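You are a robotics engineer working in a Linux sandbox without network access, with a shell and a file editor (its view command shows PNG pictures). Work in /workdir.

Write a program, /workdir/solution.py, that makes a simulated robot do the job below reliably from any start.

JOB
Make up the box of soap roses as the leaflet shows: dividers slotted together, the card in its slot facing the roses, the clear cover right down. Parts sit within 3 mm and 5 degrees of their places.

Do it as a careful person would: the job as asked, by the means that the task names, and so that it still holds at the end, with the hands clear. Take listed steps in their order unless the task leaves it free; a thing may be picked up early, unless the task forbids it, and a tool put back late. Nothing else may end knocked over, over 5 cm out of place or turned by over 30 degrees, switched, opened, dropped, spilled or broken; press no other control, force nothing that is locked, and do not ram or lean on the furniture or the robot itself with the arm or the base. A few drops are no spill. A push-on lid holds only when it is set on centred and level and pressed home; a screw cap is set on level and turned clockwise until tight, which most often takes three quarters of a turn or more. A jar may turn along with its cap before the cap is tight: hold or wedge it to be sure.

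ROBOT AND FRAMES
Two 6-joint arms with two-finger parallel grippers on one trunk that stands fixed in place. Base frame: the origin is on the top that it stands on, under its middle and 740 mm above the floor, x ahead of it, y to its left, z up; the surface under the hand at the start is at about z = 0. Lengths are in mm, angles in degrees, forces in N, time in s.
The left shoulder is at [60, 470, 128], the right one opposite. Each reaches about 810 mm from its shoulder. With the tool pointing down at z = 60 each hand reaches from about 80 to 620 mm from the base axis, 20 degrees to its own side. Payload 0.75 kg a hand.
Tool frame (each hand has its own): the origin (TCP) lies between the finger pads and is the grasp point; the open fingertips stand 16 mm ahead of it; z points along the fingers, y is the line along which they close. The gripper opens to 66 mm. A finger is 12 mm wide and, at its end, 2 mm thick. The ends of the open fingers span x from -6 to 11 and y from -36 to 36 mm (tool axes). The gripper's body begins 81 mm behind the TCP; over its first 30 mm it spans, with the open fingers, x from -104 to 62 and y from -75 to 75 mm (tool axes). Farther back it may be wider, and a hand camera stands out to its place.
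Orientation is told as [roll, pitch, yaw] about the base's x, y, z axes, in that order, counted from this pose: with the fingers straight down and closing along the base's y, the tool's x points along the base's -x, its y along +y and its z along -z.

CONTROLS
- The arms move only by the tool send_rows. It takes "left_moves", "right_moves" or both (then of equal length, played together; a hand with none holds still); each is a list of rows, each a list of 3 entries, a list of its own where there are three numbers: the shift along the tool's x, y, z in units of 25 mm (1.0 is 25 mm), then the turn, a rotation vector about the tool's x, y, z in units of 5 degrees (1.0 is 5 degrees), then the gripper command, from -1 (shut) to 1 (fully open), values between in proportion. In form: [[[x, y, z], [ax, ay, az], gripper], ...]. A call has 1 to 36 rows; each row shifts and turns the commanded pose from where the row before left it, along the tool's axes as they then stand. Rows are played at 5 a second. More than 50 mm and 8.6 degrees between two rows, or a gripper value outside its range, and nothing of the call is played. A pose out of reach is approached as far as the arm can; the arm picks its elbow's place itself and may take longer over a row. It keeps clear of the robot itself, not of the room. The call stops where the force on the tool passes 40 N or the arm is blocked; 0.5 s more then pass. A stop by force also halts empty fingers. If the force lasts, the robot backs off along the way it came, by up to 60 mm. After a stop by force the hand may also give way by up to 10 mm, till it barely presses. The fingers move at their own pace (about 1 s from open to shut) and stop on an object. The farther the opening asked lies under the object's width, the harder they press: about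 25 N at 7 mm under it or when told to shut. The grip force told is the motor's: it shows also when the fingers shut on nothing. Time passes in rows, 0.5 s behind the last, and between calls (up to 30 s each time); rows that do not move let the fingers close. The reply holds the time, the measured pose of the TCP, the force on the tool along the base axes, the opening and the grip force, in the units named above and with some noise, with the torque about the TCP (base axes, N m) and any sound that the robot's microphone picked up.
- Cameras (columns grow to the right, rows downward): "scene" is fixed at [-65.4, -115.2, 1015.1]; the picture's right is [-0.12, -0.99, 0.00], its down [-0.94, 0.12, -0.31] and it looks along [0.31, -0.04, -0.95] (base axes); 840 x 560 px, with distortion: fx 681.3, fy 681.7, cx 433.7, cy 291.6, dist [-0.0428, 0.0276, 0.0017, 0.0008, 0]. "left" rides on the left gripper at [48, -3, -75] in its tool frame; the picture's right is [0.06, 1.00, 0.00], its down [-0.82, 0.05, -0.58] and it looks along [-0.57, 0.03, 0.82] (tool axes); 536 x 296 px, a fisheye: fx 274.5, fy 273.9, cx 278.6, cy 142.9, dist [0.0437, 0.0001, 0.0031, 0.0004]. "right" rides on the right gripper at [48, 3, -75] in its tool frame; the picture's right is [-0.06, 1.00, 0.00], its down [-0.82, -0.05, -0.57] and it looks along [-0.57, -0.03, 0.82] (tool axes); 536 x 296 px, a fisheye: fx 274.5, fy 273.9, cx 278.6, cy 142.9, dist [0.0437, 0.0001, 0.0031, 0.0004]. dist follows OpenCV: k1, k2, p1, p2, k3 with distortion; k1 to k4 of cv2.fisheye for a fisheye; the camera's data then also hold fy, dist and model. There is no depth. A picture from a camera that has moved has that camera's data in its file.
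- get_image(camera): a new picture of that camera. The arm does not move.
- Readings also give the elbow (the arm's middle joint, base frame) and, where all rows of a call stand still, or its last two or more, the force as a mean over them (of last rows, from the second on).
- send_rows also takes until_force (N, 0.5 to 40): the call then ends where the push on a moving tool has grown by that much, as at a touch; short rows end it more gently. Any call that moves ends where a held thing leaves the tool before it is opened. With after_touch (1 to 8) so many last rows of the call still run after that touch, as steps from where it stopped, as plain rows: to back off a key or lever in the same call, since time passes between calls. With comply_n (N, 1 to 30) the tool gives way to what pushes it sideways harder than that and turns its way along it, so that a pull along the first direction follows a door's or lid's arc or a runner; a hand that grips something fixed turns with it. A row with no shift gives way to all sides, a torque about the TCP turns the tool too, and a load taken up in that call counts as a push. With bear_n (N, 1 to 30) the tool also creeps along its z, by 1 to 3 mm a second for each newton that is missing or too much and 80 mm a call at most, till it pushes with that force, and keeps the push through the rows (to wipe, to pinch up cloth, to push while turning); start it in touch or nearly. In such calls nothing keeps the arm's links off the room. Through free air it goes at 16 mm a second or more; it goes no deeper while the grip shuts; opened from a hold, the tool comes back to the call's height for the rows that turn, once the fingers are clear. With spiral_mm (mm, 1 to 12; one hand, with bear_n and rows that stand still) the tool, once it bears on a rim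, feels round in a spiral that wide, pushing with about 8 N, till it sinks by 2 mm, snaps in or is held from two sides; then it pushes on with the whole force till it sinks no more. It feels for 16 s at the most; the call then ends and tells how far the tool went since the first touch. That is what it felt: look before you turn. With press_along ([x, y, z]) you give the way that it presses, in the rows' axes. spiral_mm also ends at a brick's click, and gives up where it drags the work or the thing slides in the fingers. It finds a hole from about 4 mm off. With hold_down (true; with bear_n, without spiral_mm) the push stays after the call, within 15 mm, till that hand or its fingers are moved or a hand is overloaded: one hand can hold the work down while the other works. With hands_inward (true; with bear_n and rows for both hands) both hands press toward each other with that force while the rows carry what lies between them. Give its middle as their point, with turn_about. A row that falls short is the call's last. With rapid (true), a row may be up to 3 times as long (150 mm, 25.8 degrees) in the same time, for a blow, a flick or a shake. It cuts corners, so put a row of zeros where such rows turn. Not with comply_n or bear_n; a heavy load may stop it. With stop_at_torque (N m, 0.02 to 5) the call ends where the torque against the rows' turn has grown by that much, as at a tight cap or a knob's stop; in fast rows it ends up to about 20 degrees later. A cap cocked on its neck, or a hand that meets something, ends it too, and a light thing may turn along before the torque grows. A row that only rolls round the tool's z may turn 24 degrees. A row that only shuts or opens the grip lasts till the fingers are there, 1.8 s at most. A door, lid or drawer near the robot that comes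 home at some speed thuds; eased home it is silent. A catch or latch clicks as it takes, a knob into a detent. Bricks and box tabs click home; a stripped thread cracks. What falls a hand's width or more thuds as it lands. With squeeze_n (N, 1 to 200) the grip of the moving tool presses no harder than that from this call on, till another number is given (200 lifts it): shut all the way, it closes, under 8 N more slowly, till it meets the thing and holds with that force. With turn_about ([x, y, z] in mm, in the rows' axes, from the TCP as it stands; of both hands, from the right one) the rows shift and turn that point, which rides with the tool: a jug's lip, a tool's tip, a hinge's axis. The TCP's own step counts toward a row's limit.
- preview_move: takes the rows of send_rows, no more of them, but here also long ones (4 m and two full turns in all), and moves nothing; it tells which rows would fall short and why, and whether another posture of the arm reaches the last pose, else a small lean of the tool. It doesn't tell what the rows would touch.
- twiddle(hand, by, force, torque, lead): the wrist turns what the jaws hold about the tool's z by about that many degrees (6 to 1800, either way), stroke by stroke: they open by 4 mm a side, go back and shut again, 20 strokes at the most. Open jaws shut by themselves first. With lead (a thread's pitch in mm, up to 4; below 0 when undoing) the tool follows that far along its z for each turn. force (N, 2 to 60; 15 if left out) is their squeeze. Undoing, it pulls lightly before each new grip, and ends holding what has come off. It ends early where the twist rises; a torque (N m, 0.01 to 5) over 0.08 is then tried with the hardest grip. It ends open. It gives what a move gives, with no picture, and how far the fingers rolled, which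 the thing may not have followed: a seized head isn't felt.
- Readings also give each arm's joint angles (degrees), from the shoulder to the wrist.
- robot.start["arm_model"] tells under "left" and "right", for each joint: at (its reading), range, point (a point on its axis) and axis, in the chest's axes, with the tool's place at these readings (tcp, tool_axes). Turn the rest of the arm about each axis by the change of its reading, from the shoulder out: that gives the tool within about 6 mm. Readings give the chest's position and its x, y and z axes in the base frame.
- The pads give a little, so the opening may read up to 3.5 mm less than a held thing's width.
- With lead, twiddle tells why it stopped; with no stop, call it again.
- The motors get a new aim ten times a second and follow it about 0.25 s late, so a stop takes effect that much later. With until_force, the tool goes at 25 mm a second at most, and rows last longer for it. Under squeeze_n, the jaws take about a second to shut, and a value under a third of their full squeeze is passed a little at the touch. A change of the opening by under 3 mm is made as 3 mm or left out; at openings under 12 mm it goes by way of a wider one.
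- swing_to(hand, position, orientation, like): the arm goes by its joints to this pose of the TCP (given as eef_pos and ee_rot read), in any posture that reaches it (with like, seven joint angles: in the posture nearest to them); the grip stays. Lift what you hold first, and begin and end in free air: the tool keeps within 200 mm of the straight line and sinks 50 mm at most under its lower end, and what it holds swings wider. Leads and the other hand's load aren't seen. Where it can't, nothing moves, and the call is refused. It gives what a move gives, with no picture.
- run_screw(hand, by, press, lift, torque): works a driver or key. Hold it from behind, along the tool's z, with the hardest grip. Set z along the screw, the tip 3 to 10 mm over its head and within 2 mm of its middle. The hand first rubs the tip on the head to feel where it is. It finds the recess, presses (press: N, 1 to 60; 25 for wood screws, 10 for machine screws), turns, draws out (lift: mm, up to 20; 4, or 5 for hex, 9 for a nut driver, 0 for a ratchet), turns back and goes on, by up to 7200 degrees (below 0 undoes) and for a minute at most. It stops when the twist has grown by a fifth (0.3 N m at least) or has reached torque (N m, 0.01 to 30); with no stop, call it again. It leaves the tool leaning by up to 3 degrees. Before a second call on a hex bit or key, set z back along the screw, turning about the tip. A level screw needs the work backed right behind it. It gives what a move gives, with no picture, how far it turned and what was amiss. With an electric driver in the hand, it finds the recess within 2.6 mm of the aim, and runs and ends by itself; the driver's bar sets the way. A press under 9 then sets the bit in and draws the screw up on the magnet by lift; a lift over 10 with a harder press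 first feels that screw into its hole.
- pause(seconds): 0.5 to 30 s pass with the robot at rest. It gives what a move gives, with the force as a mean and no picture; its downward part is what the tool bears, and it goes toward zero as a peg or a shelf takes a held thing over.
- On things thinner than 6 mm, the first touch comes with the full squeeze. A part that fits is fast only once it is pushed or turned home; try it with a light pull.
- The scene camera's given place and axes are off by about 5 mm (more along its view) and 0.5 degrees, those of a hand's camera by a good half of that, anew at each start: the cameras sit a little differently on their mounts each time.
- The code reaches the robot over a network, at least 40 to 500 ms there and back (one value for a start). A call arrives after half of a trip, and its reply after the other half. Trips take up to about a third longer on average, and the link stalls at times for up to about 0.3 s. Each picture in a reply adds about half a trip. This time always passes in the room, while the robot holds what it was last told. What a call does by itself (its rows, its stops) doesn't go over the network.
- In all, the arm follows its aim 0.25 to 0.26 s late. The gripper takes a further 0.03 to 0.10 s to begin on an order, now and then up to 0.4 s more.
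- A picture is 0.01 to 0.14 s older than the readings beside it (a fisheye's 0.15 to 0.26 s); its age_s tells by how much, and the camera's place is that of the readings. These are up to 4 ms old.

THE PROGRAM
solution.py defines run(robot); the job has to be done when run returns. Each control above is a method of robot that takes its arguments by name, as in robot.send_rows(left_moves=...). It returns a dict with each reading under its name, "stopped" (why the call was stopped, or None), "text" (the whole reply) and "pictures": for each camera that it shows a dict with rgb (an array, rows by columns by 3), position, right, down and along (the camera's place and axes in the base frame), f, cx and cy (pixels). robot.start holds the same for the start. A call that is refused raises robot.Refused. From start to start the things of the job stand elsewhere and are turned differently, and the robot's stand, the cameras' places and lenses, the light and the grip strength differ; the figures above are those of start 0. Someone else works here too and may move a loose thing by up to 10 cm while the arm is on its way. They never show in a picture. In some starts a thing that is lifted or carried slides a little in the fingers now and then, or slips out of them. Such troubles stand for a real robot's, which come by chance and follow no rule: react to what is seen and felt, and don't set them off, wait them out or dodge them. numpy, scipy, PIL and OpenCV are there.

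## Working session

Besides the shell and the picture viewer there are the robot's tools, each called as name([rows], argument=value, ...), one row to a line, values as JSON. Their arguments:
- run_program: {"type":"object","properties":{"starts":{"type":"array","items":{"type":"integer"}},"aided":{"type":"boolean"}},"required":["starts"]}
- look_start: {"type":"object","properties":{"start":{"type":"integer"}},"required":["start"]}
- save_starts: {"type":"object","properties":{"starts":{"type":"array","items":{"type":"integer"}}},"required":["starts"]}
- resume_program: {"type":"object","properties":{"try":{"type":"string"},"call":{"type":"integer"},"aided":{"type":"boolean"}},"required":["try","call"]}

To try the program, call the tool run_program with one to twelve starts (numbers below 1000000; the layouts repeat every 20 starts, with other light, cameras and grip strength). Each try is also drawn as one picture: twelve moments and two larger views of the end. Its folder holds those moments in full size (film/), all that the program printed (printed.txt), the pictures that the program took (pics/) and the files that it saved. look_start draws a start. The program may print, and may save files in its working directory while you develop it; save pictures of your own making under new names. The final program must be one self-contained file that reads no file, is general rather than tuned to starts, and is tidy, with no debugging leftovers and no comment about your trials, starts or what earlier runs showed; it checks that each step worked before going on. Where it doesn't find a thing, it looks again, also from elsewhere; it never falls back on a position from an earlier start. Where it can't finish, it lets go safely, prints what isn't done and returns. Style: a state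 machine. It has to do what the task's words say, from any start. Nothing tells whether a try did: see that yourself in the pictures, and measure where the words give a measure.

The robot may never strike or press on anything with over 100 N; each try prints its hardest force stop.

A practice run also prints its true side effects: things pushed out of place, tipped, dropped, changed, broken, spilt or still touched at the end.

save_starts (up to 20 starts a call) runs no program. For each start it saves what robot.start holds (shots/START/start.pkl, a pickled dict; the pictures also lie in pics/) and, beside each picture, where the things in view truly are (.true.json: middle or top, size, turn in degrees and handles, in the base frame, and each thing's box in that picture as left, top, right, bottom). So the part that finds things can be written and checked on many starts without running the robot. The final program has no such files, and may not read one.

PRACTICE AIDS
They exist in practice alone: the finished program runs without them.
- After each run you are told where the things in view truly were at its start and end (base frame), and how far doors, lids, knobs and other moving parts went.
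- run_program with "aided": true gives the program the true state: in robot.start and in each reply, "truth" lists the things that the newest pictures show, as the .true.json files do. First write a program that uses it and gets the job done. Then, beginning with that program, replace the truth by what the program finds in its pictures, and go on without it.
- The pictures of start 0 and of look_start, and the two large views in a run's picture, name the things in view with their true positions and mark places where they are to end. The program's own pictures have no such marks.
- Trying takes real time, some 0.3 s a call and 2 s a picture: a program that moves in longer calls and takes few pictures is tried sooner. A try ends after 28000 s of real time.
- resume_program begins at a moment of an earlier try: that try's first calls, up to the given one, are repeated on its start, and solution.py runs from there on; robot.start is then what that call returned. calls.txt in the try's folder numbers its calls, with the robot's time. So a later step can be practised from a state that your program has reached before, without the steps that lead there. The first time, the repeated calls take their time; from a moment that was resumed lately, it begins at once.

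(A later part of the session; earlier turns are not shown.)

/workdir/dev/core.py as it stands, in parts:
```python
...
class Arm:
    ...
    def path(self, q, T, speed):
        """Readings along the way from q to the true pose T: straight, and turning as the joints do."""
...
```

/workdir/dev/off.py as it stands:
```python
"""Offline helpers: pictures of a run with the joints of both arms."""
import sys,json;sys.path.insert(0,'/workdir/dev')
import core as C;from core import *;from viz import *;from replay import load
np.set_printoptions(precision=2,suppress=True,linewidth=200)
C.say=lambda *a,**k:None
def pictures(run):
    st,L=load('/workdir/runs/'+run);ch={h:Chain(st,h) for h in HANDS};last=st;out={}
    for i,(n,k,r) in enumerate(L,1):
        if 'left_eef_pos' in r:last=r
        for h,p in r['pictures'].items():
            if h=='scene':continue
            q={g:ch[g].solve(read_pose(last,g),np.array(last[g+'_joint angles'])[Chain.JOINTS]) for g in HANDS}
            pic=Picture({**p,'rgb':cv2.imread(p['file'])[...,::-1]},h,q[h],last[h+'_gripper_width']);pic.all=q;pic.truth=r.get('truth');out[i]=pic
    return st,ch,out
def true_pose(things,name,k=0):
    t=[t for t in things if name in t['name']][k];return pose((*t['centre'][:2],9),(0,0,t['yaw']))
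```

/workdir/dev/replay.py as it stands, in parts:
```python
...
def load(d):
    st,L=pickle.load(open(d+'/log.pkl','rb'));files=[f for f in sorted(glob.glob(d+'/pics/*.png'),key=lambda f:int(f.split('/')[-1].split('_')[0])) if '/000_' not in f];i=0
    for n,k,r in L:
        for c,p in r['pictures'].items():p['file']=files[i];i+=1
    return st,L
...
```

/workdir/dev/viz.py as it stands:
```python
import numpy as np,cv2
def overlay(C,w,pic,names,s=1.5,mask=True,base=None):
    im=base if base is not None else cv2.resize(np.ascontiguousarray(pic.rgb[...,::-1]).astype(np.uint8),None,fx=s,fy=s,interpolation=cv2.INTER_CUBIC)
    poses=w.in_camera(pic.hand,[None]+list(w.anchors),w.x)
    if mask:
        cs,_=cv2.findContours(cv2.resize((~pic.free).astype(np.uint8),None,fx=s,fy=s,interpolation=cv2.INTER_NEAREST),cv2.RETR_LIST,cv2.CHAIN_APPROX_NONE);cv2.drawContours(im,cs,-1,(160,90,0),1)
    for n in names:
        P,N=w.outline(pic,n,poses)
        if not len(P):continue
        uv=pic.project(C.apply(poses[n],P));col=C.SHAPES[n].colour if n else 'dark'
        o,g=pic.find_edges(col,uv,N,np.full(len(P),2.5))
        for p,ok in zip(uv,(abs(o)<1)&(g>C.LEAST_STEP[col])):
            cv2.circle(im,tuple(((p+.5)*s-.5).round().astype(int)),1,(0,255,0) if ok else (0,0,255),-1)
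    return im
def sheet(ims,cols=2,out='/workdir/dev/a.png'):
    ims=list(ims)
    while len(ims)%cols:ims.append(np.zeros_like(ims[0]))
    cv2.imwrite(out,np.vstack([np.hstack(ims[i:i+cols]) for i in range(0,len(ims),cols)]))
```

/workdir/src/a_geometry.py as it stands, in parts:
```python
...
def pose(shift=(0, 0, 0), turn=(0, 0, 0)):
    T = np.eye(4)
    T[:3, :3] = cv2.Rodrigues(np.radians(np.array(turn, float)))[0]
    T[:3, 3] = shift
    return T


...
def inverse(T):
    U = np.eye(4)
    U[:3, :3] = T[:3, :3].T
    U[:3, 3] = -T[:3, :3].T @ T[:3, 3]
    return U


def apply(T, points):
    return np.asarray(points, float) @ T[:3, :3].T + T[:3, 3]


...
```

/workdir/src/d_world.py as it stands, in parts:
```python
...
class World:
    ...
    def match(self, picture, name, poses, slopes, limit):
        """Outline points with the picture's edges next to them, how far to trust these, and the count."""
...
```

View /workdir/dev/a.png

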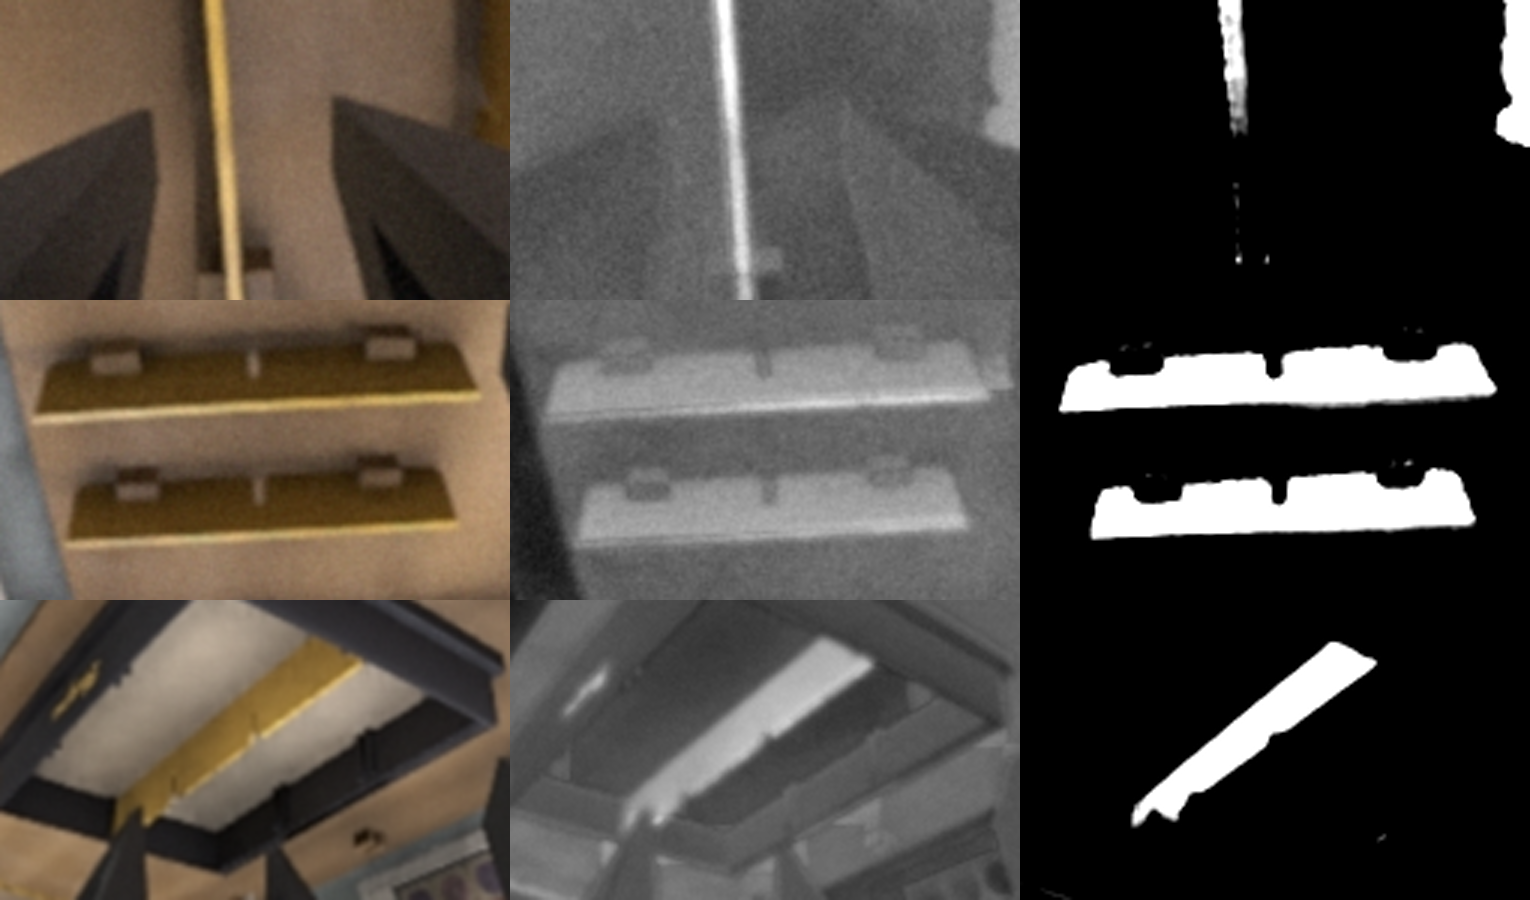

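run_program(starts=[0,3,10,16], aided=true)

```text
start 0: the program ran to its end; ended at 105 s after 42 calls; force stops 0; side effects: sp long is still touched; picture: runs/016_start0/film.png
truly, at the start (base frame, mm): gift tray middle [296.0, -169.0, 27.0], turned -91.0 degrees; long divider middle [443.0, -170.0, 23.0], turned -91.0 degrees; short divider middle [400.0, -20.0, 23.0], turned -1.0 degrees; short divider middle [401.0, 30.0, 23.0], turned -1.0 degrees; pink soap rose middle [245.0, -18.0, 30.0], turned -91.0 degrees; purple soap rose middle [246.0, 52.0, 29.0], turned -41.0 degrees; pink soap rose middle [247.0, 122.0, 30.0], turned 9.0 degrees; purple soap rose middle [317.0, 121.0, 29.0], turned 59.0 degrees; pink soap rose middle [452.0, 119.0, 30.0], turned 109.0 degrees; purple soap rose middle [385.0, 120.0, 29.0], turned 159.0 degrees; message card middle [440.0, -385.0, 38.0], turned -91.0 degrees; clear cover middle [304.0, -504.0, 52.0], turned -13.0 degrees; soap rose board middle [338.0, -169.0, 9.0], turned -91.0 degrees; soap rose leaflet middle [598.0, -96.0, 133.0], turned -91.0 degrees; kraft stock box middle [688.0, 204.0, 23.0], turned -88.0 degrees
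truly, at the end (base frame, mm): gift tray middle [293.0, -241.0, 27.0], turned -92.0 degrees; long divider middle [293.0, -169.0, 81.0], turned 89.0 degrees; short divider middle [400.0, -20.0, 23.0], turned -1.0 degrees; short divider middle [401.0, 30.0, 23.0], turned -1.0 degrees; pink soap rose middle [245.0, -18.0, 30.0], turned -91.0 degrees; purple soap rose middle [246.0, 52.0, 29.0], turned -41.0 degrees; pink soap rose middle [247.0, 122.0, 30.0], turned 9.0 degrees; purple soap rose middle [317.0, 121.0, 29.0], turned 59.0 degrees; pink soap rose middle [452.0, 119.0, 30.0], turned 109.0 degrees; purple soap rose middle [385.0, 120.0, 29.0], turned 159.0 degrees; message card middle [439.0, -386.0, 38.0], turned -91.0 degrees; clear cover middle [304.0, -505.0, 52.0], turned -13.0 degrees; soap rose board middle [338.0, -169.0, 9.0], turned -91.0 degrees; soap rose leaflet middle [598.0, -96.0, 133.0], turned -91.0 degrees
me__);state=state()
                                   ~~~~~^^
  File "solution.py", line 1524, in place
    self.sight(arms, name)
    ~~~~~~~~~~^^^^^^^^^^^^
  File "solution.py", line 1504, in sight
    raise Trouble("the tray is not where it was")
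<run_path>.Trouble: the tray is not where it was

start 3: the program ran to its end; ended at 450 s after 251 calls; force stops 0; side effects: none; picture: runs/016_start3/film.png
truly, at the start (base frame, mm): gift tray middle [278.0, -33.0, 27.0], turned -98.0 degrees; long divider middle [424.0, -53.0, 23.0], turned -98.0 degrees; short divider middle [400.0, 101.0, 23.0], turned -8.0 degrees; short divider middle [407.0, 151.0, 23.0], turned -8.0 degrees; pink soap rose middle [247.0, 123.0, 30.0], turned -98.0 degrees; purple soap rose middle [256.0, 192.0, 29.0], turned -48.0 degrees; pink soap rose middle [266.0, 262.0, 30.0], turned 2.0 degrees; purple soap rose middle [336.0, 252.0, 29.0], turned 52.0 degrees; pink soap rose middle [469.0, 233.0, 30.0], turned 102.0 degrees; purple soap rose middle [403.0, 242.0, 29.0], turned 152.0 degrees; message card middle [393.0, -266.0, 38.0], turned -98.0 degrees; clear cover middle [240.0, -287.0, 52.0], turned 78.0 degrees; soap rose board middle [320.0, -39.0, 9.0], turned -98.0 degrees; soap rose leaflet middle [620.0, -38.0, 133.0], turned -88.0 degrees; kraft stock box middle [688.0, 304.0, 23.0], turned -88.0 degrees; kraft stock box middle [688.0, 396.0, 23.0], turned -94.0 degrees
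truly, at the end (base frame, mm): gift tray middle [281.0, -32.0, 27.0], turned -98.0 degrees; long divider middle [278.0, -32.0, 33.0], turned -98.0 degrees; short divider middle [282.0, -1.0, 33.0], turned -8.0 degrees; short divider middle [274.0, -63.0, 33.0], turned -8.0 degrees; pink soap rose middle [319.0, 25.0, 40.0], turned -68.0 degrees; purple soap rose middle [256.0, 192.0, 29.0], turned -48.0 degrees; pink soap rose middle [246.0, -25.0, 40.0], turned -48.0 degrees; purple soap rose middle [336.0, 252.0, 29.0], turned 52.0 degrees; pink soap rose middle [469.0, 233.0, 30.0], turned 102.0 degrees; purple soap rose middle [403.0, 242.0, 29.0], turned 152.0 degrees; message card middle [343.0, -41.0, 48.0], turned -98.0 degrees; clear cover middle [240.0, -287.0, 52.0], turned 78.0 degrees; soap rose board middle [320.0, -39.0, 9.0], turned -98.0 degrees; soap rose leaflet middle [620.0, -38.0, 133.0], turned -88.0 degrees
^
  File "solution.py", line 1411, in choose
    self.task = self.plan(names, seats)
                ~~~~~~~~~^^^^^^^^^^^^^^
  File "solution.py", line 1357, in plan
    raise Trouble(f"no hand can bring the {task.name} to its seat")
<run_path>.Trouble: no hand can bring the pink rose 3 to its seat

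start 10: the program ran to its end; ended at 168 s after 73 calls; force stops 0; side effects: none; picture: runs/016_start10/film.png
truly, at the start (base frame, mm): gift tray middle [272.0, -123.0, 27.0], turned -19.0 degrees; long divider middle [447.0, -75.0, 23.0], turned -90.0 degrees; short divider middle [402.0, 75.0, 23.0], turned 0.0 degrees; short divider middle [402.0, 125.0, 23.0], turned 0.0 degrees; pink soap rose middle [247.0, 75.0, 30.0], turned -90.0 degrees; purple soap rose middle [247.0, 145.0, 29.0], turned -40.0 degrees; pink soap rose middle [247.0, 215.0, 30.0], turned 10.0 degrees; purple soap rose middle [317.0, 215.0, 29.0], turned 60.0 degrees; pink soap rose middle [452.0, 215.0, 30.0], turned 110.0 degrees; purple soap rose middle [385.0, 215.0, 29.0], turned 160.0 degrees; message card middle [446.0, -290.0, 38.0], turned -90.0 degrees; clear cover middle [298.0, -361.0, 52.0], turned -177.0 degrees; soap rose board middle [342.0, -75.0, 9.0], turned -90.0 degrees; soap rose leaflet middle [611.0, -36.0, 133.0], turned -89.0 degrees
truly, at the end (base frame, mm): gift tray middle [272.0, -123.0, 27.0], turned -19.0 degrees; long divider middle [271.0, -126.0, 33.0], turned -19.0 degrees; short divider middle [402.0, 75.0, 23.0], turned 0.0 degrees; short divider middle [402.0, 125.0, 23.0], turned 0.0 degrees; pink soap rose middle [247.0, 75.0, 30.0], turned -90.0 degrees; purple soap rose middle [247.0, 145.0, 29.0], turned -40.0 degrees; pink soap rose middle [247.0, 215.0, 30.0], turned 10.0 degrees; purple soap rose middle [317.0, 215.0, 29.0], turned 60.0 degrees; pink soap rose middle [452.0, 215.0, 30.0], turned 110.0 degrees; purple soap rose middle [385.0, 215.0, 29.0], turned 160.0 degrees; message card middle [446.0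, -290.0, 38.0], turned -90.0 degrees; clear cover middle [297.0, -361.0, 52.0], turned -177.0 degrees; soap rose board middle [342.0, -75.0, 9.0], turned -90.0 degrees; soap rose leaflet middle [611.0, -36.0, 133.0], turned -89.0 degrees
: main(robot)
         ~~~~^^^^^^^
  File "solution.py", line 1604, in main
    say('==',state.__name__);state=state()
                                   ~~~~~^^
  File "solution.py", line 1409, in choose
    raise Trouble(f"a {kind} was not found")
<run_path>.Trouble: a short divider was not found

start 16: the program ran to its end; ended at 170 s after 72 calls; force stops 0; side effects: none; picture: runs/016_start16/film.png
truly, at the start (base frame, mm): gift tray middle [277.0, -76.0, 27.0], turned -178.0 degrees; long divider middle [450.0, -99.0, 23.0], turned -89.0 degrees; short divider middle [403.0, 50.0, 23.0], turned 1.0 degrees; short divider middle [402.0, 100.0, 23.0], turned 1.0 degrees; pink soap rose middle [248.0, 48.0, 30.0], turned -89.0 degrees; purple soap rose middle [247.0, 118.0, 29.0], turned -39.0 degrees; pink soap rose middle [246.0, 188.0, 30.0], turned 11.0 degrees; purple soap rose middle [316.0, 189.0, 29.0], turned 61.0 degrees; pink soap rose middle [450.0, 191.0, 30.0], turned 111.0 degrees; purple soap rose middle [384.0, 190.0, 29.0], turned 161.0 degrees; message card middle [453.0, -314.0, 38.0], turned -89.0 degrees; clear cover middle [307.0, -422.0, 51.0], turned -37.0 degrees; soap rose board middle [345.0, -101.0, 9.0], turned -89.0 degrees; soap rose leaflet middle [603.0, -96.0, 133.0], turned -88.0 degrees; kraft stock box middle [688.0, 254.0, 23.0], turned -88.0 degrees; kraft stock box middle [688.0, 346.0, 23.0], turned -94.0 degrees
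truly, at the end (base frame, mm): gift tray middle [277.0, -76.0, 27.0], turned -178.0 degrees; long divider middle [277.0, -74.0, 33.0], turned -178.0 degrees; short divider middle [403.0, 50.0, 23.0], turned 1.0 degrees; short divider middle [402.0, 100.0, 23.0], turned 1.0 degrees; pink soap rose middle [248.0, 48.0, 30.0], turned -89.0 degrees; purple soap rose middle [247.0, 118.0, 29.0], turned -39.0 degrees; pink soap rose middle [246.0, 188.0, 30.0], turned 11.0 degrees; purple soap rose middle [316.0, 189.0, 29.0], turned 61.0 degrees; pink soap rose middle [450.0, 191.0, 30.0], turned 111.0 degrees; purple soap rose middle [384.0, 190.0, 29.0], turned 161.0 degrees; message card middle [453.0, -314.0, 38.0], turned -89.0 degrees; clear cover middle [307.0, -422.0, 51.0], turned -37.0 degrees; soap rose board middle [345.0, -101.0, 9.0], turned -89.0 degrees; soap rose leaflet middle [603.0, -96.0, 133.0], turned -88.0 degrees
: main(robot)
         ~~~~^^^^^^^
  File "solution.py", line 1604, in main
    say('==',state.__name__);state=state()
                                   ~~~~~^^
  File "solution.py", line 1409, in choose
    raise Trouble(f"a {kind} was not found")
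<run_path>.Trouble: a short divider was not found
```

```bash
cd /workdir; cat > dev/log.sh <<'E'
#!/bin/bash
# dev/log.sh RUN [from [to]] [grep -v pattern]
awk -v a=${2:-0} -v b=${3:-99999} '{if(match($0,/^\[[0-9]+\]/)){n=substr($0,2,RLENGTH-2)+0}; if(n>=a&&n<=b)print}' /workdir/runs/$1/debug.txt | grep -v '^ ' | grep -Ev "${4:-^$}" | sed 's/confirm //; s/long divider/L/g; s/short divider /S/g; s/pink rose /P/g; s/purple rose /V/g; s/ tray \[.*\]$//; s/  */ /g; s/\[ /[/g' | cut -c1-170
E
chmod +x dev/log.sh; dev/log.sh 016_start3 57 999 "True [0-9]| down |pos "; for s in 10 16; do dev/log.sh 016_start$s 0 45 "True [0-9]"; done
```

```text
[68] sight L [-0.7 -3.4 23.9] -0.1 r-1.3 p-0.2 true [-0.6 -3.1 24. ] 0 t0
[68] == choose
[68] plan 0.51 S2 [-31.5 -3. ] left [-17. 0. 15.5 0. 0. 0. ] True
[68] == pick
[73] before grip S2 [-149.3 100.7 14.2] -89.9 r0.3 p0.0 true [-148.5 101.3 14. ] -90 t0
[76] at grip [0.24 -1.4 0.32 -0.27 -0.05 -0.19]
[77] shut 1.0 [-2. 3.1 3.9] [0.36 -1.26 -1.23 0.05 -0.16 -0.07]
[79] lifted S2 [-149.7 100.7 30.8] -89.9 r-1.0 p-0.8 true [-149.5 101.2 30. ] -90 t1
[79] == place
[83] sight S2 [-33.1 -4.5 68.9] 90.0 r0.4 p2.6 true [-32.7 -4.6 69. ] -90 t3
[86] sight S2 [-33.2 -2.2 60.7] -89.8 r-0.3 p0.4 true [-33.1 -1.6 60. ] -90 t1
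[105] sight S2 [-31.5 -4.3 24.9] -89.9 r0.6 p-0.2 true [-30.8 -3.3 24. ] -90 t0
[105] == choose
[105] plan 1.03 S1 [31.5 -3. ] left [-17. 0. 15.5 0. -10. 0. ] True
[105] == pick
[110] before grip S1 [-199.2 99.8 14. ] -89.7 r-0.3 p0.0 true [-198.9 100.3 14. ] -90 t0
[114] at grip [-0.16 -0.51 -1.15 -0.03 0.12 -0.15]
[115] shut 1.0 [-0.2 0.4 5.1] [-0.18 0.1 -2.07 0.27 0.1 -0.19]
[117] lifted S1 [-198.5 99.1 36. ] -89.9 r0.9 p0.4 true [-197.8 99.4 36. ] -90 t0
[117] == place
[121] sight S1 [31.1 -4.4 69.8] -89.9 r0.6 p-0.2 true [30.8 -3.7 70. ] -90 t0
[130] sight S1 [31.4 -3.9 60.8] -90.0 r0.1 p0.2 true [30.8 -3.7 61. ] -90 t0
[149] sight S1 [31.9 -3.8 24.9] -89.9 r-0.3 p-0.1 true [31.7 -2.6 24. ] -90 t0
[149] == choose
[149] plan 0.0 card [0. 64.] right [0. 0. 43. 0. -0. 180.] True
[149] == pick
[154] before grip card [215.4 144.1 29.1] 0.2 r2.6 p-0.1 true [216.1 143.5 29. ] 0 t3
[160] at grip [-0.39 0.9 -0.59 0.26 0.02 -0.02]
[161] shut 0.3 [-8.3 -4.5 0.7] [-0.32 0.88 -0.76 0.18 0.14 0.09]
[163] lifted card [215.7 145.9 51.8] 0.5 r-0.2 p-0.6 true [216.8 145.6 52. ] 0 t0
[163] == place
[167] sight card [-1.3 63.9 84.9] -1.0 r0.2 p-0.1 true [-0.8 63.5 85. ] -1 t1
[176] sight card [2.1 64.4 71.2] -0.1 r0.0 p-0.6 true [2.1 63.9 71. ] 0 t1
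[195] sight card [-0.2 62.9 39.4] -0.5 r2.3 p0.0 true [0.3 62.6 39. ] 0 t3
[195] == choose
[195] plan 0.45 P1 [-63. 29.] left [0. 0. 22. 0. 0. 0.] True
[195] == pick
[200] before grip P1 [-148.6 -54.8 20.6] -80.0 r-0.0 p-0.0 true [-148.8 -55.2 21. ] 0 t0
[204] at grip [-0.75 -0.54 0.37 0.02 -0.15 -0.09]
[205] shut 44.1 [-0.4 -0.1 2.9] [-1.8 -0.21 -0.66 -0.13 0.13 -0.29]
[207] lifted P1 [-148.2 -54.3 42.6] -80.3 r0.5 p0.2 true [-147.8 -55.1 42. ] 0 t1
[207] == place
[209] sight P1 [-61.7 29.9 83.1] -45.3 r-0.0 p0.2 true [-60.6 28.8 82. ] 31 t0
[222] sight P1 [-63. 29.6 31.1] -45.0 r0.0 p-0.0 true [-61.7 29.7 31. ] 30 t0
[222] == choose
[222] plan 0.64 P2 [0. -35.] left [0. 0. 22. 0. 0. 0.] True
[222] == pick
[226] before grip P2 [-288.7 -54.8 20.6] -85.3 r-0.0 p-0.0 true [-289.1 -55.8 21. ] -80 t0
[229] at grip [0.05 -0.57 1.24 -0.08 -0.1 0.21]
[230] shut 44.8 [1.8 -1.4 6.4] [0.4 0.18 -0.9 -0.1 0.19 0.22]
[232] lifted P2 [-288.5 -52.4 45.7] -85.4 r-0.3 p-0.2 true [-288.3 -53.7 45. ] -80 t0
[232] == place
[234] sight P2 [-0.9 -33.6 80.1] 44.9 r0.2 p0.2 true [-2.2 -34.6 79. ] 50 t0
[251] sight P2 [-1.6 -35.4 31.1] 45.0 r-0.0 p-0.0 true [-2.1 -35.6 31. ] 50 t0
[251] == choose
[251] plan inf P3 [63. 29.] left [0. 0. 22. 0. 0. 0.] True
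[251] Traceback (most recent call last):
<run_path>.Trouble: no hand can bring the P3 to its seat

[251] real 1033.3 cpu 31.64
[0] == start
[3] tray search 1.22 [270. -133. 9. 0. 0. 159.]
[5] tray search 1.33 [270. -133. 9. 0. 0. 159.]
[7] tray 677/720 440/728 [277.91 -124.46 9. 0. 0. -19.2 ]
[13] tray None 13/14
[18] tray search 1.24 [277.51 -119.74 9. 0. 0. 156. ]
[24] search L 0.96 [448.34 -75.8 89.15]
[24] search S1 0.71 [404.81 72.7 -0.32]
[24] search S2 0.58 [405.43 122.05 0.38]
[24] search card 0.55 [407.35 -362. 95.37]
[24] search P1 0.99 [250.2 72.33 0.51]
[24] search P2 0.97 [252.23 214.58 0.28]
[24] search P3 0.96 [461.21 214.28 1.61]
[24] search V1 0.99 [249.97 143.33 0.24]
[24] search V2 0.98 [391.84 212.49 1.06]
[24] search V3 0.97 [319.23 214.32 -0.85]
[24] search cover 0.92 [297.69 -363.31 2.31]
[26] search S2 0.62 [405.81 123.65 -0.11]
[28] search S2 0.69 [404.65 123.31 0.17]
[30] search S2 0.68 [403.82 123.7 0.09]
[33] search S2 0.66 [404.52 124.65 0.35]
[35] search S2 0.62 [404.7 125. 0. ]
[35] == choose
[35] plan 0.17 L [0. -3.] right [0. 0. 15.5 0. 0. 0. ] True
[35] == pick
[40] before grip L [150.7 101.4 13.9] -71.3 r0.0 p0.0 true [149.8 102.4 14. ] -71 t0
[0] == start
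[3] tray search 0.95 [273. -85. 9. 0. 0. 0.]
[5] tray search 1.32 [276. -82. 9. 0. 0. 0.]
[7] tray 661/773 500/767 [280.03 -76.82 9. -0.01 -0. -178.34]
[13] tray None 0/0
[18] tray search 1.07 [265.89 -74.89 9. 0. 0. 3. ]
[22] tray False 61/171
[24] search L 0.71 [463. -108.13 90.7 ]
[24] search S1 0.78 [405.82 43.35 -1.21]
[24] search S2 0.56 [406.2 94.3 -0.4]
[24] search card 0.94 [461.64 -321.82 88.87]
[24] search P1 0.84 [465.19 183.98 -0.77]
[24] search P2 0.74 [254. 188.52 -3.48]
[24] search P3 0.7 [256.97 47.86 -0.28]
[24] search V1 0.86 [392.69 185.7 3.31]
[24] search V2 0.82 [260.5 118.78 2.93]
[24] search V3 0.81 [324.55 187.07 0.11]
[24] search cover 1.0 [311.75 -427.15 142.75]
[26] search S2 0.46 [406.4 99.3 -2.7]
[28] search S2 0.56 [406.65 100. -0.95]
[30] tray False 74/145
[30] search S2 0.5 [406.72 100. -1.16]
[33] search S2 0.5 [407. 100.7 -1.17]
[35] search S2 0.45 [407.05 96.72 -0.71]
[35] == choose
[35] plan 0.03 L [0. -3.] right [0. 0. 15.5 0. 0. 0. ] True
[35] == pick
[40] before grip L [-172.9 30.2 13.9] 88.6 r0.5 p-0.0 true [-172.1 29. 14. ] 89 t0
```

```bash
cd /workdir; export OMP_NUM_THREADS=1 OPENBLAS_NUM_THREADS=1; python - <<'E'
import sys;sys.path.insert(0,'dev')
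from off import *
import glob
for s in range(20):
    T=json.load(open(glob.glob(f'shots/{s}/pics/*scene*.true.json')[0]));T=T if isinstance(T,list) else T['things']
    b=[t for t in T if 'board' in t['name']][0];l=[t for t in T if 'leaflet' in t['name']]
    if not l:continue
    l=l[0]
    if s==0:print(l)
    B=pose(b['centre'],(0,0,b['yaw']+90));L=pose((*l['centre'][:2],0),(0,0,l['yaw']+90))
    w,d=l['size'][0]/2,l['size'][1]/2
    print(s,b['yaw'],l['yaw'],l['size'],apply(inverse(B)@L,[(-d,-w,0),(-d,w,0)])[:,:2].round().ravel())
ims=[]
for run in ('016_start10','016_start16'):
    st,ch,P=pictures(run)
    for i in (11,15,22,24):
        p=P[i];m=np.dstack([p.masks['ink']*255,p.masks['gold']*255,p.masks['white']*120]).astype(np.uint8)
        ims+=[p.rgb[...,::-1].astype(np.uint8),m]
sheet([cv2.resize(i,None,fx=.85,fy=.85,interpolation=cv2.INTER_AREA) for i in ims],4)
E
```

```text
{'name': 'soap rose leaflet', 'centre': [598.0, -96.0, 133.0], 'size': [420.0, 193.0, 265.0], 'yaw': -91.0, 'tilt': 0, 'foot_top_z': [0.0, 265.0], 'box': [208, -6, 510, 171]}
0 -91.0 -91.0 [420.0, 193.0, 265.0] [ 162. -132.  162.  288.]
1 -92.0 -89.0 [420.0, 193.0, 265.0] [ 181. -176.  159.  243.]
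2 -89.0 -88.0 [420.0, 193.0, 265.0] [ 173. -214.  166.  206.]
3 -98.0 -88.0 [420.0, 193.0, 265.0] [ 238. -181.  165.  233.]
4 -88.0 -91.0 [420.0, 193.0, 265.0] [ 155. -246.  177.  174.]
5 -90.0 -90.0 [420.0, 193.0, 265.0] [ 156. -218.  156.  202.]
6 -91.0 -91.0 [420.0, 193.0, 265.0] [ 181. -129.  181.  291.]
7 -89.0 -90.0 [420.0, 193.0, 265.0] [ 170. -213.  177.  207.]
8 -91.0 -92.0 [420.0, 193.0, 265.0] [ 169. -242.  177.  178.]
9 -88.0 -90.0 [420.0, 193.0, 265.0] [ 157. -212.  172.  208.]
10 -90.0 -89.0 [420.0, 193.0, 265.0] [ 176. -173.  169.  247.]
11 -90.0 -91.0 [420.0, 193.0, 265.0] [ 154. -203.  161.  217.]
12 -91.0 -90.0 [420.0, 193.0, 265.0] [ 180. -228.  172.  192.]
13 -88.0 -89.0 [420.0, 193.0, 265.0] [ 166. -167.  174.  253.]
14 -89.0 -90.0 [420.0, 193.0, 265.0] [ 158. -174.  166.  246.]
15 -89.0 -91.0 [420.0, 193.0, 265.0] [ 157. -247.  171.  173.]
16 -89.0 -88.0 [420.0, 193.0, 265.0] [ 165. -211.  158.  209.]
17 -91.0 -88.0 [420.0, 193.0, 265.0] [ 177. -184.  155.  235.]
18 -90.0 -90.0 [420.0, 193.0, 265.0] [ 166. -187.  166.  233.]
19 -90.0 -90.0 [420.0, 193.0, 265.0] [ 184. -280.  184.  140.]
```

View /workdir/dev/a.png

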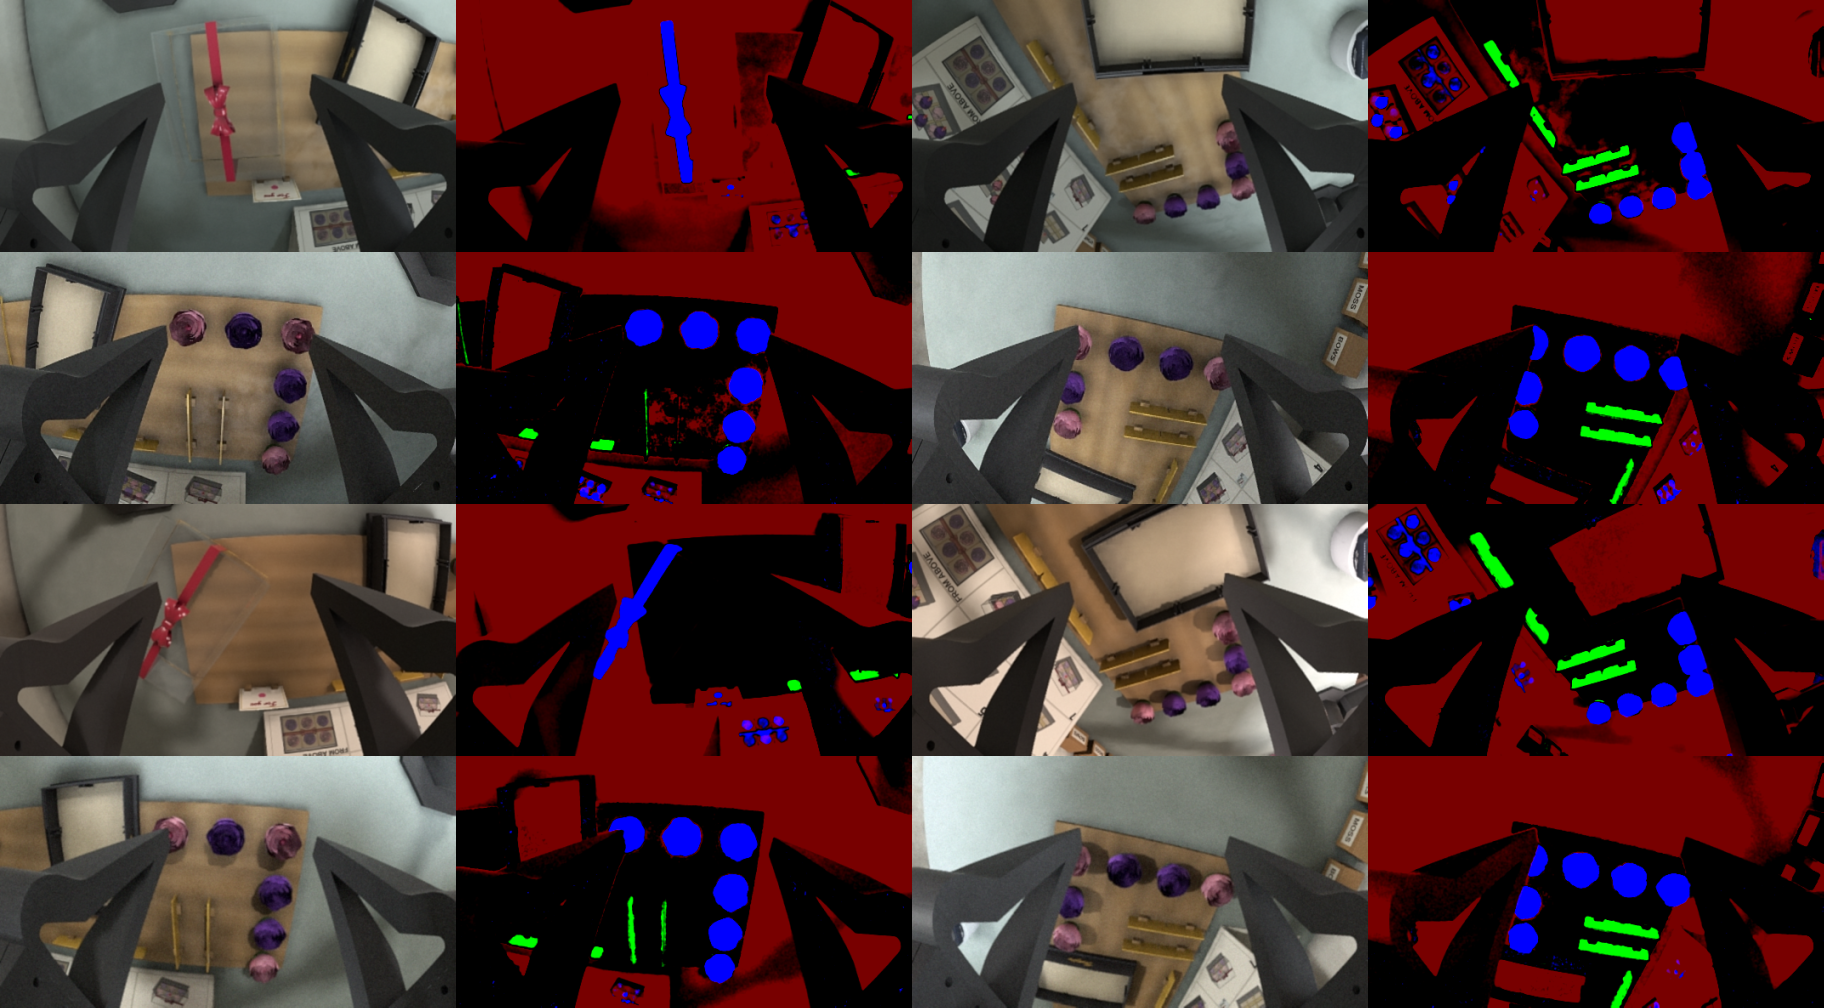

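```bash
cd /workdir; export OMP_NUM_THREADS=1 OPENBLAS_NUM_THREADS=1; dev/log.sh 016_start3 86 105 | grep -E "down|True"| cut -c1-80 | tr '\n' ';'; echo; dev/log.sh 016_start3 149 195 "pos|sight" | cut -c1-80 | tr '\n' ';'; echo;  dev/log.sh 016_start3 222 251 | cut -c1-110; python dev/replay.py 016_start3 152 154 163 176 195 224 226 234 251 s1.1 c3 >/dev/null
```

```text
[86] tray True 90/109;[86] tray True 173/194;[86] S2 True 71/72;[86] S2 True 55/55;[94] down 26.0 [-0.04 -1.63 2.57 -0.3 -0.2 -0.05] [9. -19.8 0.1];[95] down 20.6 [-0.97 -0.73 0.62 -0.29 -0.11 0.03] [3.4 -8.3 3.5];[96] down 15.2 [-0.04 -1.96 4.73 -0.6 -0.3 -0.05] [1.6 -3.1 4.3];[97] down 9.8 [-0.22 -0.98 3.12 -0.5 -0.11 -0.09] [-4.9 11.2 -0.4];[98] down 4.4 [0.41 -1.81 5.82 -0.6 -0.31 -0.06] [-0.4 -0.1 3.4];[99] down -1.0 [0.42 -0.82 4.08 -0.71 -0.42 -0.08] [1.6 -3.6 3.8];[105] tray True 112/169;[105] tray True 231/262;[105] S2 True 65/69;[105] S2 True 61/64;[105] plan 1.03 S1 [31.5 -3. ] left [-17. 0. 15.5 0. -10. 0. ] True;
[149] tray True 149/157;[149] tray True 198/249;[149] S1 True 72/76;[149] S1 True 58/58;[149] == choose;[149] plan 0.0 card [0. 64.] right [0. 0. 43. 0. -0. 180.] True;[149] == pick;[152] tray True 47/67;[152] card True 93/102;[154] card True 53/73;[154] before grip card [215.4 144.1 29.1] 0.2 r2.6 p-0.1 true [216.1 143.5 29. ];[160] at grip [-0.39 0.9 -0.59 0.26 0.02 -0.02];[161] shut 0.3 [-8.3 -4.5 0.7] [-0.32 0.88 -0.76 0.18 0.14 0.09];[163] card True 38/44;[163] lifted card [215.7 145.9 51.8] 0.5 r-0.2 p-0.6 true [216.8 145.6 52. ] 0 t;[163] == place;[167] tray True 66/113;[167] tray True 204/217;[167] card True 122/123;[167] card True 26/36;[176] tray True 81/122;[176] tray True 184/216;[176] card True 106/106;[176] card True 30/37;[184] down 23.5 [-2.26 0.73 1.44 0.01 0.25 0.01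] [1.9 2.6 3.4];[185] down 18.6 [-0.65 0.72 1.41 0.09 0.13 -0.01] [0.5 0.5 3.8];[186] down 13.7 [-0.17 0.52 0.54 -0. 0.15 0.08] [-0.8 0.4 2.7];[187] down 8.8 [-0.07 0.32 0.14 -0. 0.15 0.07] [1.3 3.3 2.8];[188] down 3.9 [0.15 0.3 2.41 0.08 0.03 0.06] [0.4 0.5 3.9];[189] down -1.0 [-0.35 -0. 1.51 0.07 0.02 -0.05] [1.3 0.5 4. ];[195] tray True 136/175;[195] tray True 182/197;[195] card True 72/72;[195] card True 42/42;[195] == choose;[195] plan 0.45 P1 [-63. 29.] left [0. 0. 22. 0. 0. 0.] True;[195] == pick;
[222] tray True 79/106
[222] P1 True 37/60
[222] sight P1 [-63. 29.6 31.1] -45.0 r0.0 p-0.0 true [-61.7 29.7 31. ] 30 t0
[222] == choose
[222] plan 0.64 P2 [0. -35.] left [0. 0. 22. 0. 0. 0.] True
[222] == pick
[224] tray True 26/40
[224] P2 True 60/60
[226] P2 True 59/60
[226] before grip P2 [-288.7 -54.8 20.6] -85.3 r-0.0 p-0.0 true [-289.1 -55.8 21. ] -80 t0
[229] at grip [0.05 -0.57 1.24 -0.08 -0.1 0.21]
[230] shut 44.8 [1.8 -1.4 6.4] [0.4 0.18 -0.9 -0.1 0.19 0.22]
[232] P2 True 47/48
[232] lifted P2 [-288.5 -52.4 45.7] -85.4 r-0.3 p-0.2 true [-288.3 -53.7 45. ] -80 t0
[232] == place
[234] tray True 120/148
[234] P2 True 47/47
[234] sight P2 [-0.9 -33.6 80.1] 44.9 r0.2 p0.2 true [-2.2 -34.6 79. ] 50 t0
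[241] down 26.0 [0.25 -0.99 2.79 -0.18 -0.05 -0.2 ] [2.7 -5.3 3. ]
[241] pos P2 [0.9 -34.6 59.8] 44.8 r-0.1 p-0.2 true [-0.1 -35.4 58. ] 50 t0
[242] down 20.6 [-0.16 0.62 -1.81 0.04 -0.14 -0.1 ] [1.8 -2.6 4.5]
[242] pos P2 [-0.6 -35.3 49.8] 44.9 r0.1 p-0.1 true [-1.9 -36.6 48. ] 50 t0
[243] down 15.2 [-0.45 0.92 -1.48 0.36 -0.02 0.32] [-1.9 5.1 0.8]
[243] pos P2 [-0.7 -35.6 44.7] 45.3 r0.2 p0.3 true [-1.9 -36.6 43. ] 50 t0
[244] down 9.8 [-0.06 -0.63 -0.07 -0.1 0.13 -0.24] [-0.3 -2. 4.8]
[244] pos P2 [0.6 -34.9 40.7] 44.8 r-0.2 p0.0 true [-1.1 -35.5 39. ] 50 t0
[245] down 4.4 [0.34 1.2 -0.59 0.06 -0.02 0.12] [1.1 -3.1 3.8]
[245] pos P2 [-1.2 -34.8 34.8] 45.1 r0.1 p0.0 true [-2.1 -35.6 33. ] 50 t0
[246] down -1.0 [0.47 0.82 1.71 0.06 -0.03 0.14] [-4.8 14.1 4.7]
[246] pos P2 [-0.9 -34.7 31.7] 45.1 r0.1 p0.0 true [-2.1 -35.6 30. ] 50 t0
[251] tray True 127/153
[251] P2 True 52/60
[251] sight P2 [-1.6 -35.4 31.1] 45.0 r-0.0 p-0.0 true [-2.1 -35.6 31. ] 50 t0
[251] == choose
[251] plan inf P3 [63. 29.] left [0. 0. 22. 0. 0. 0.] True
[251] Traceback (most recent call last):
<run_path>.Trouble: no hand can bring the P3 to its seat
[251] real 1033.3 cpu 31.64
```

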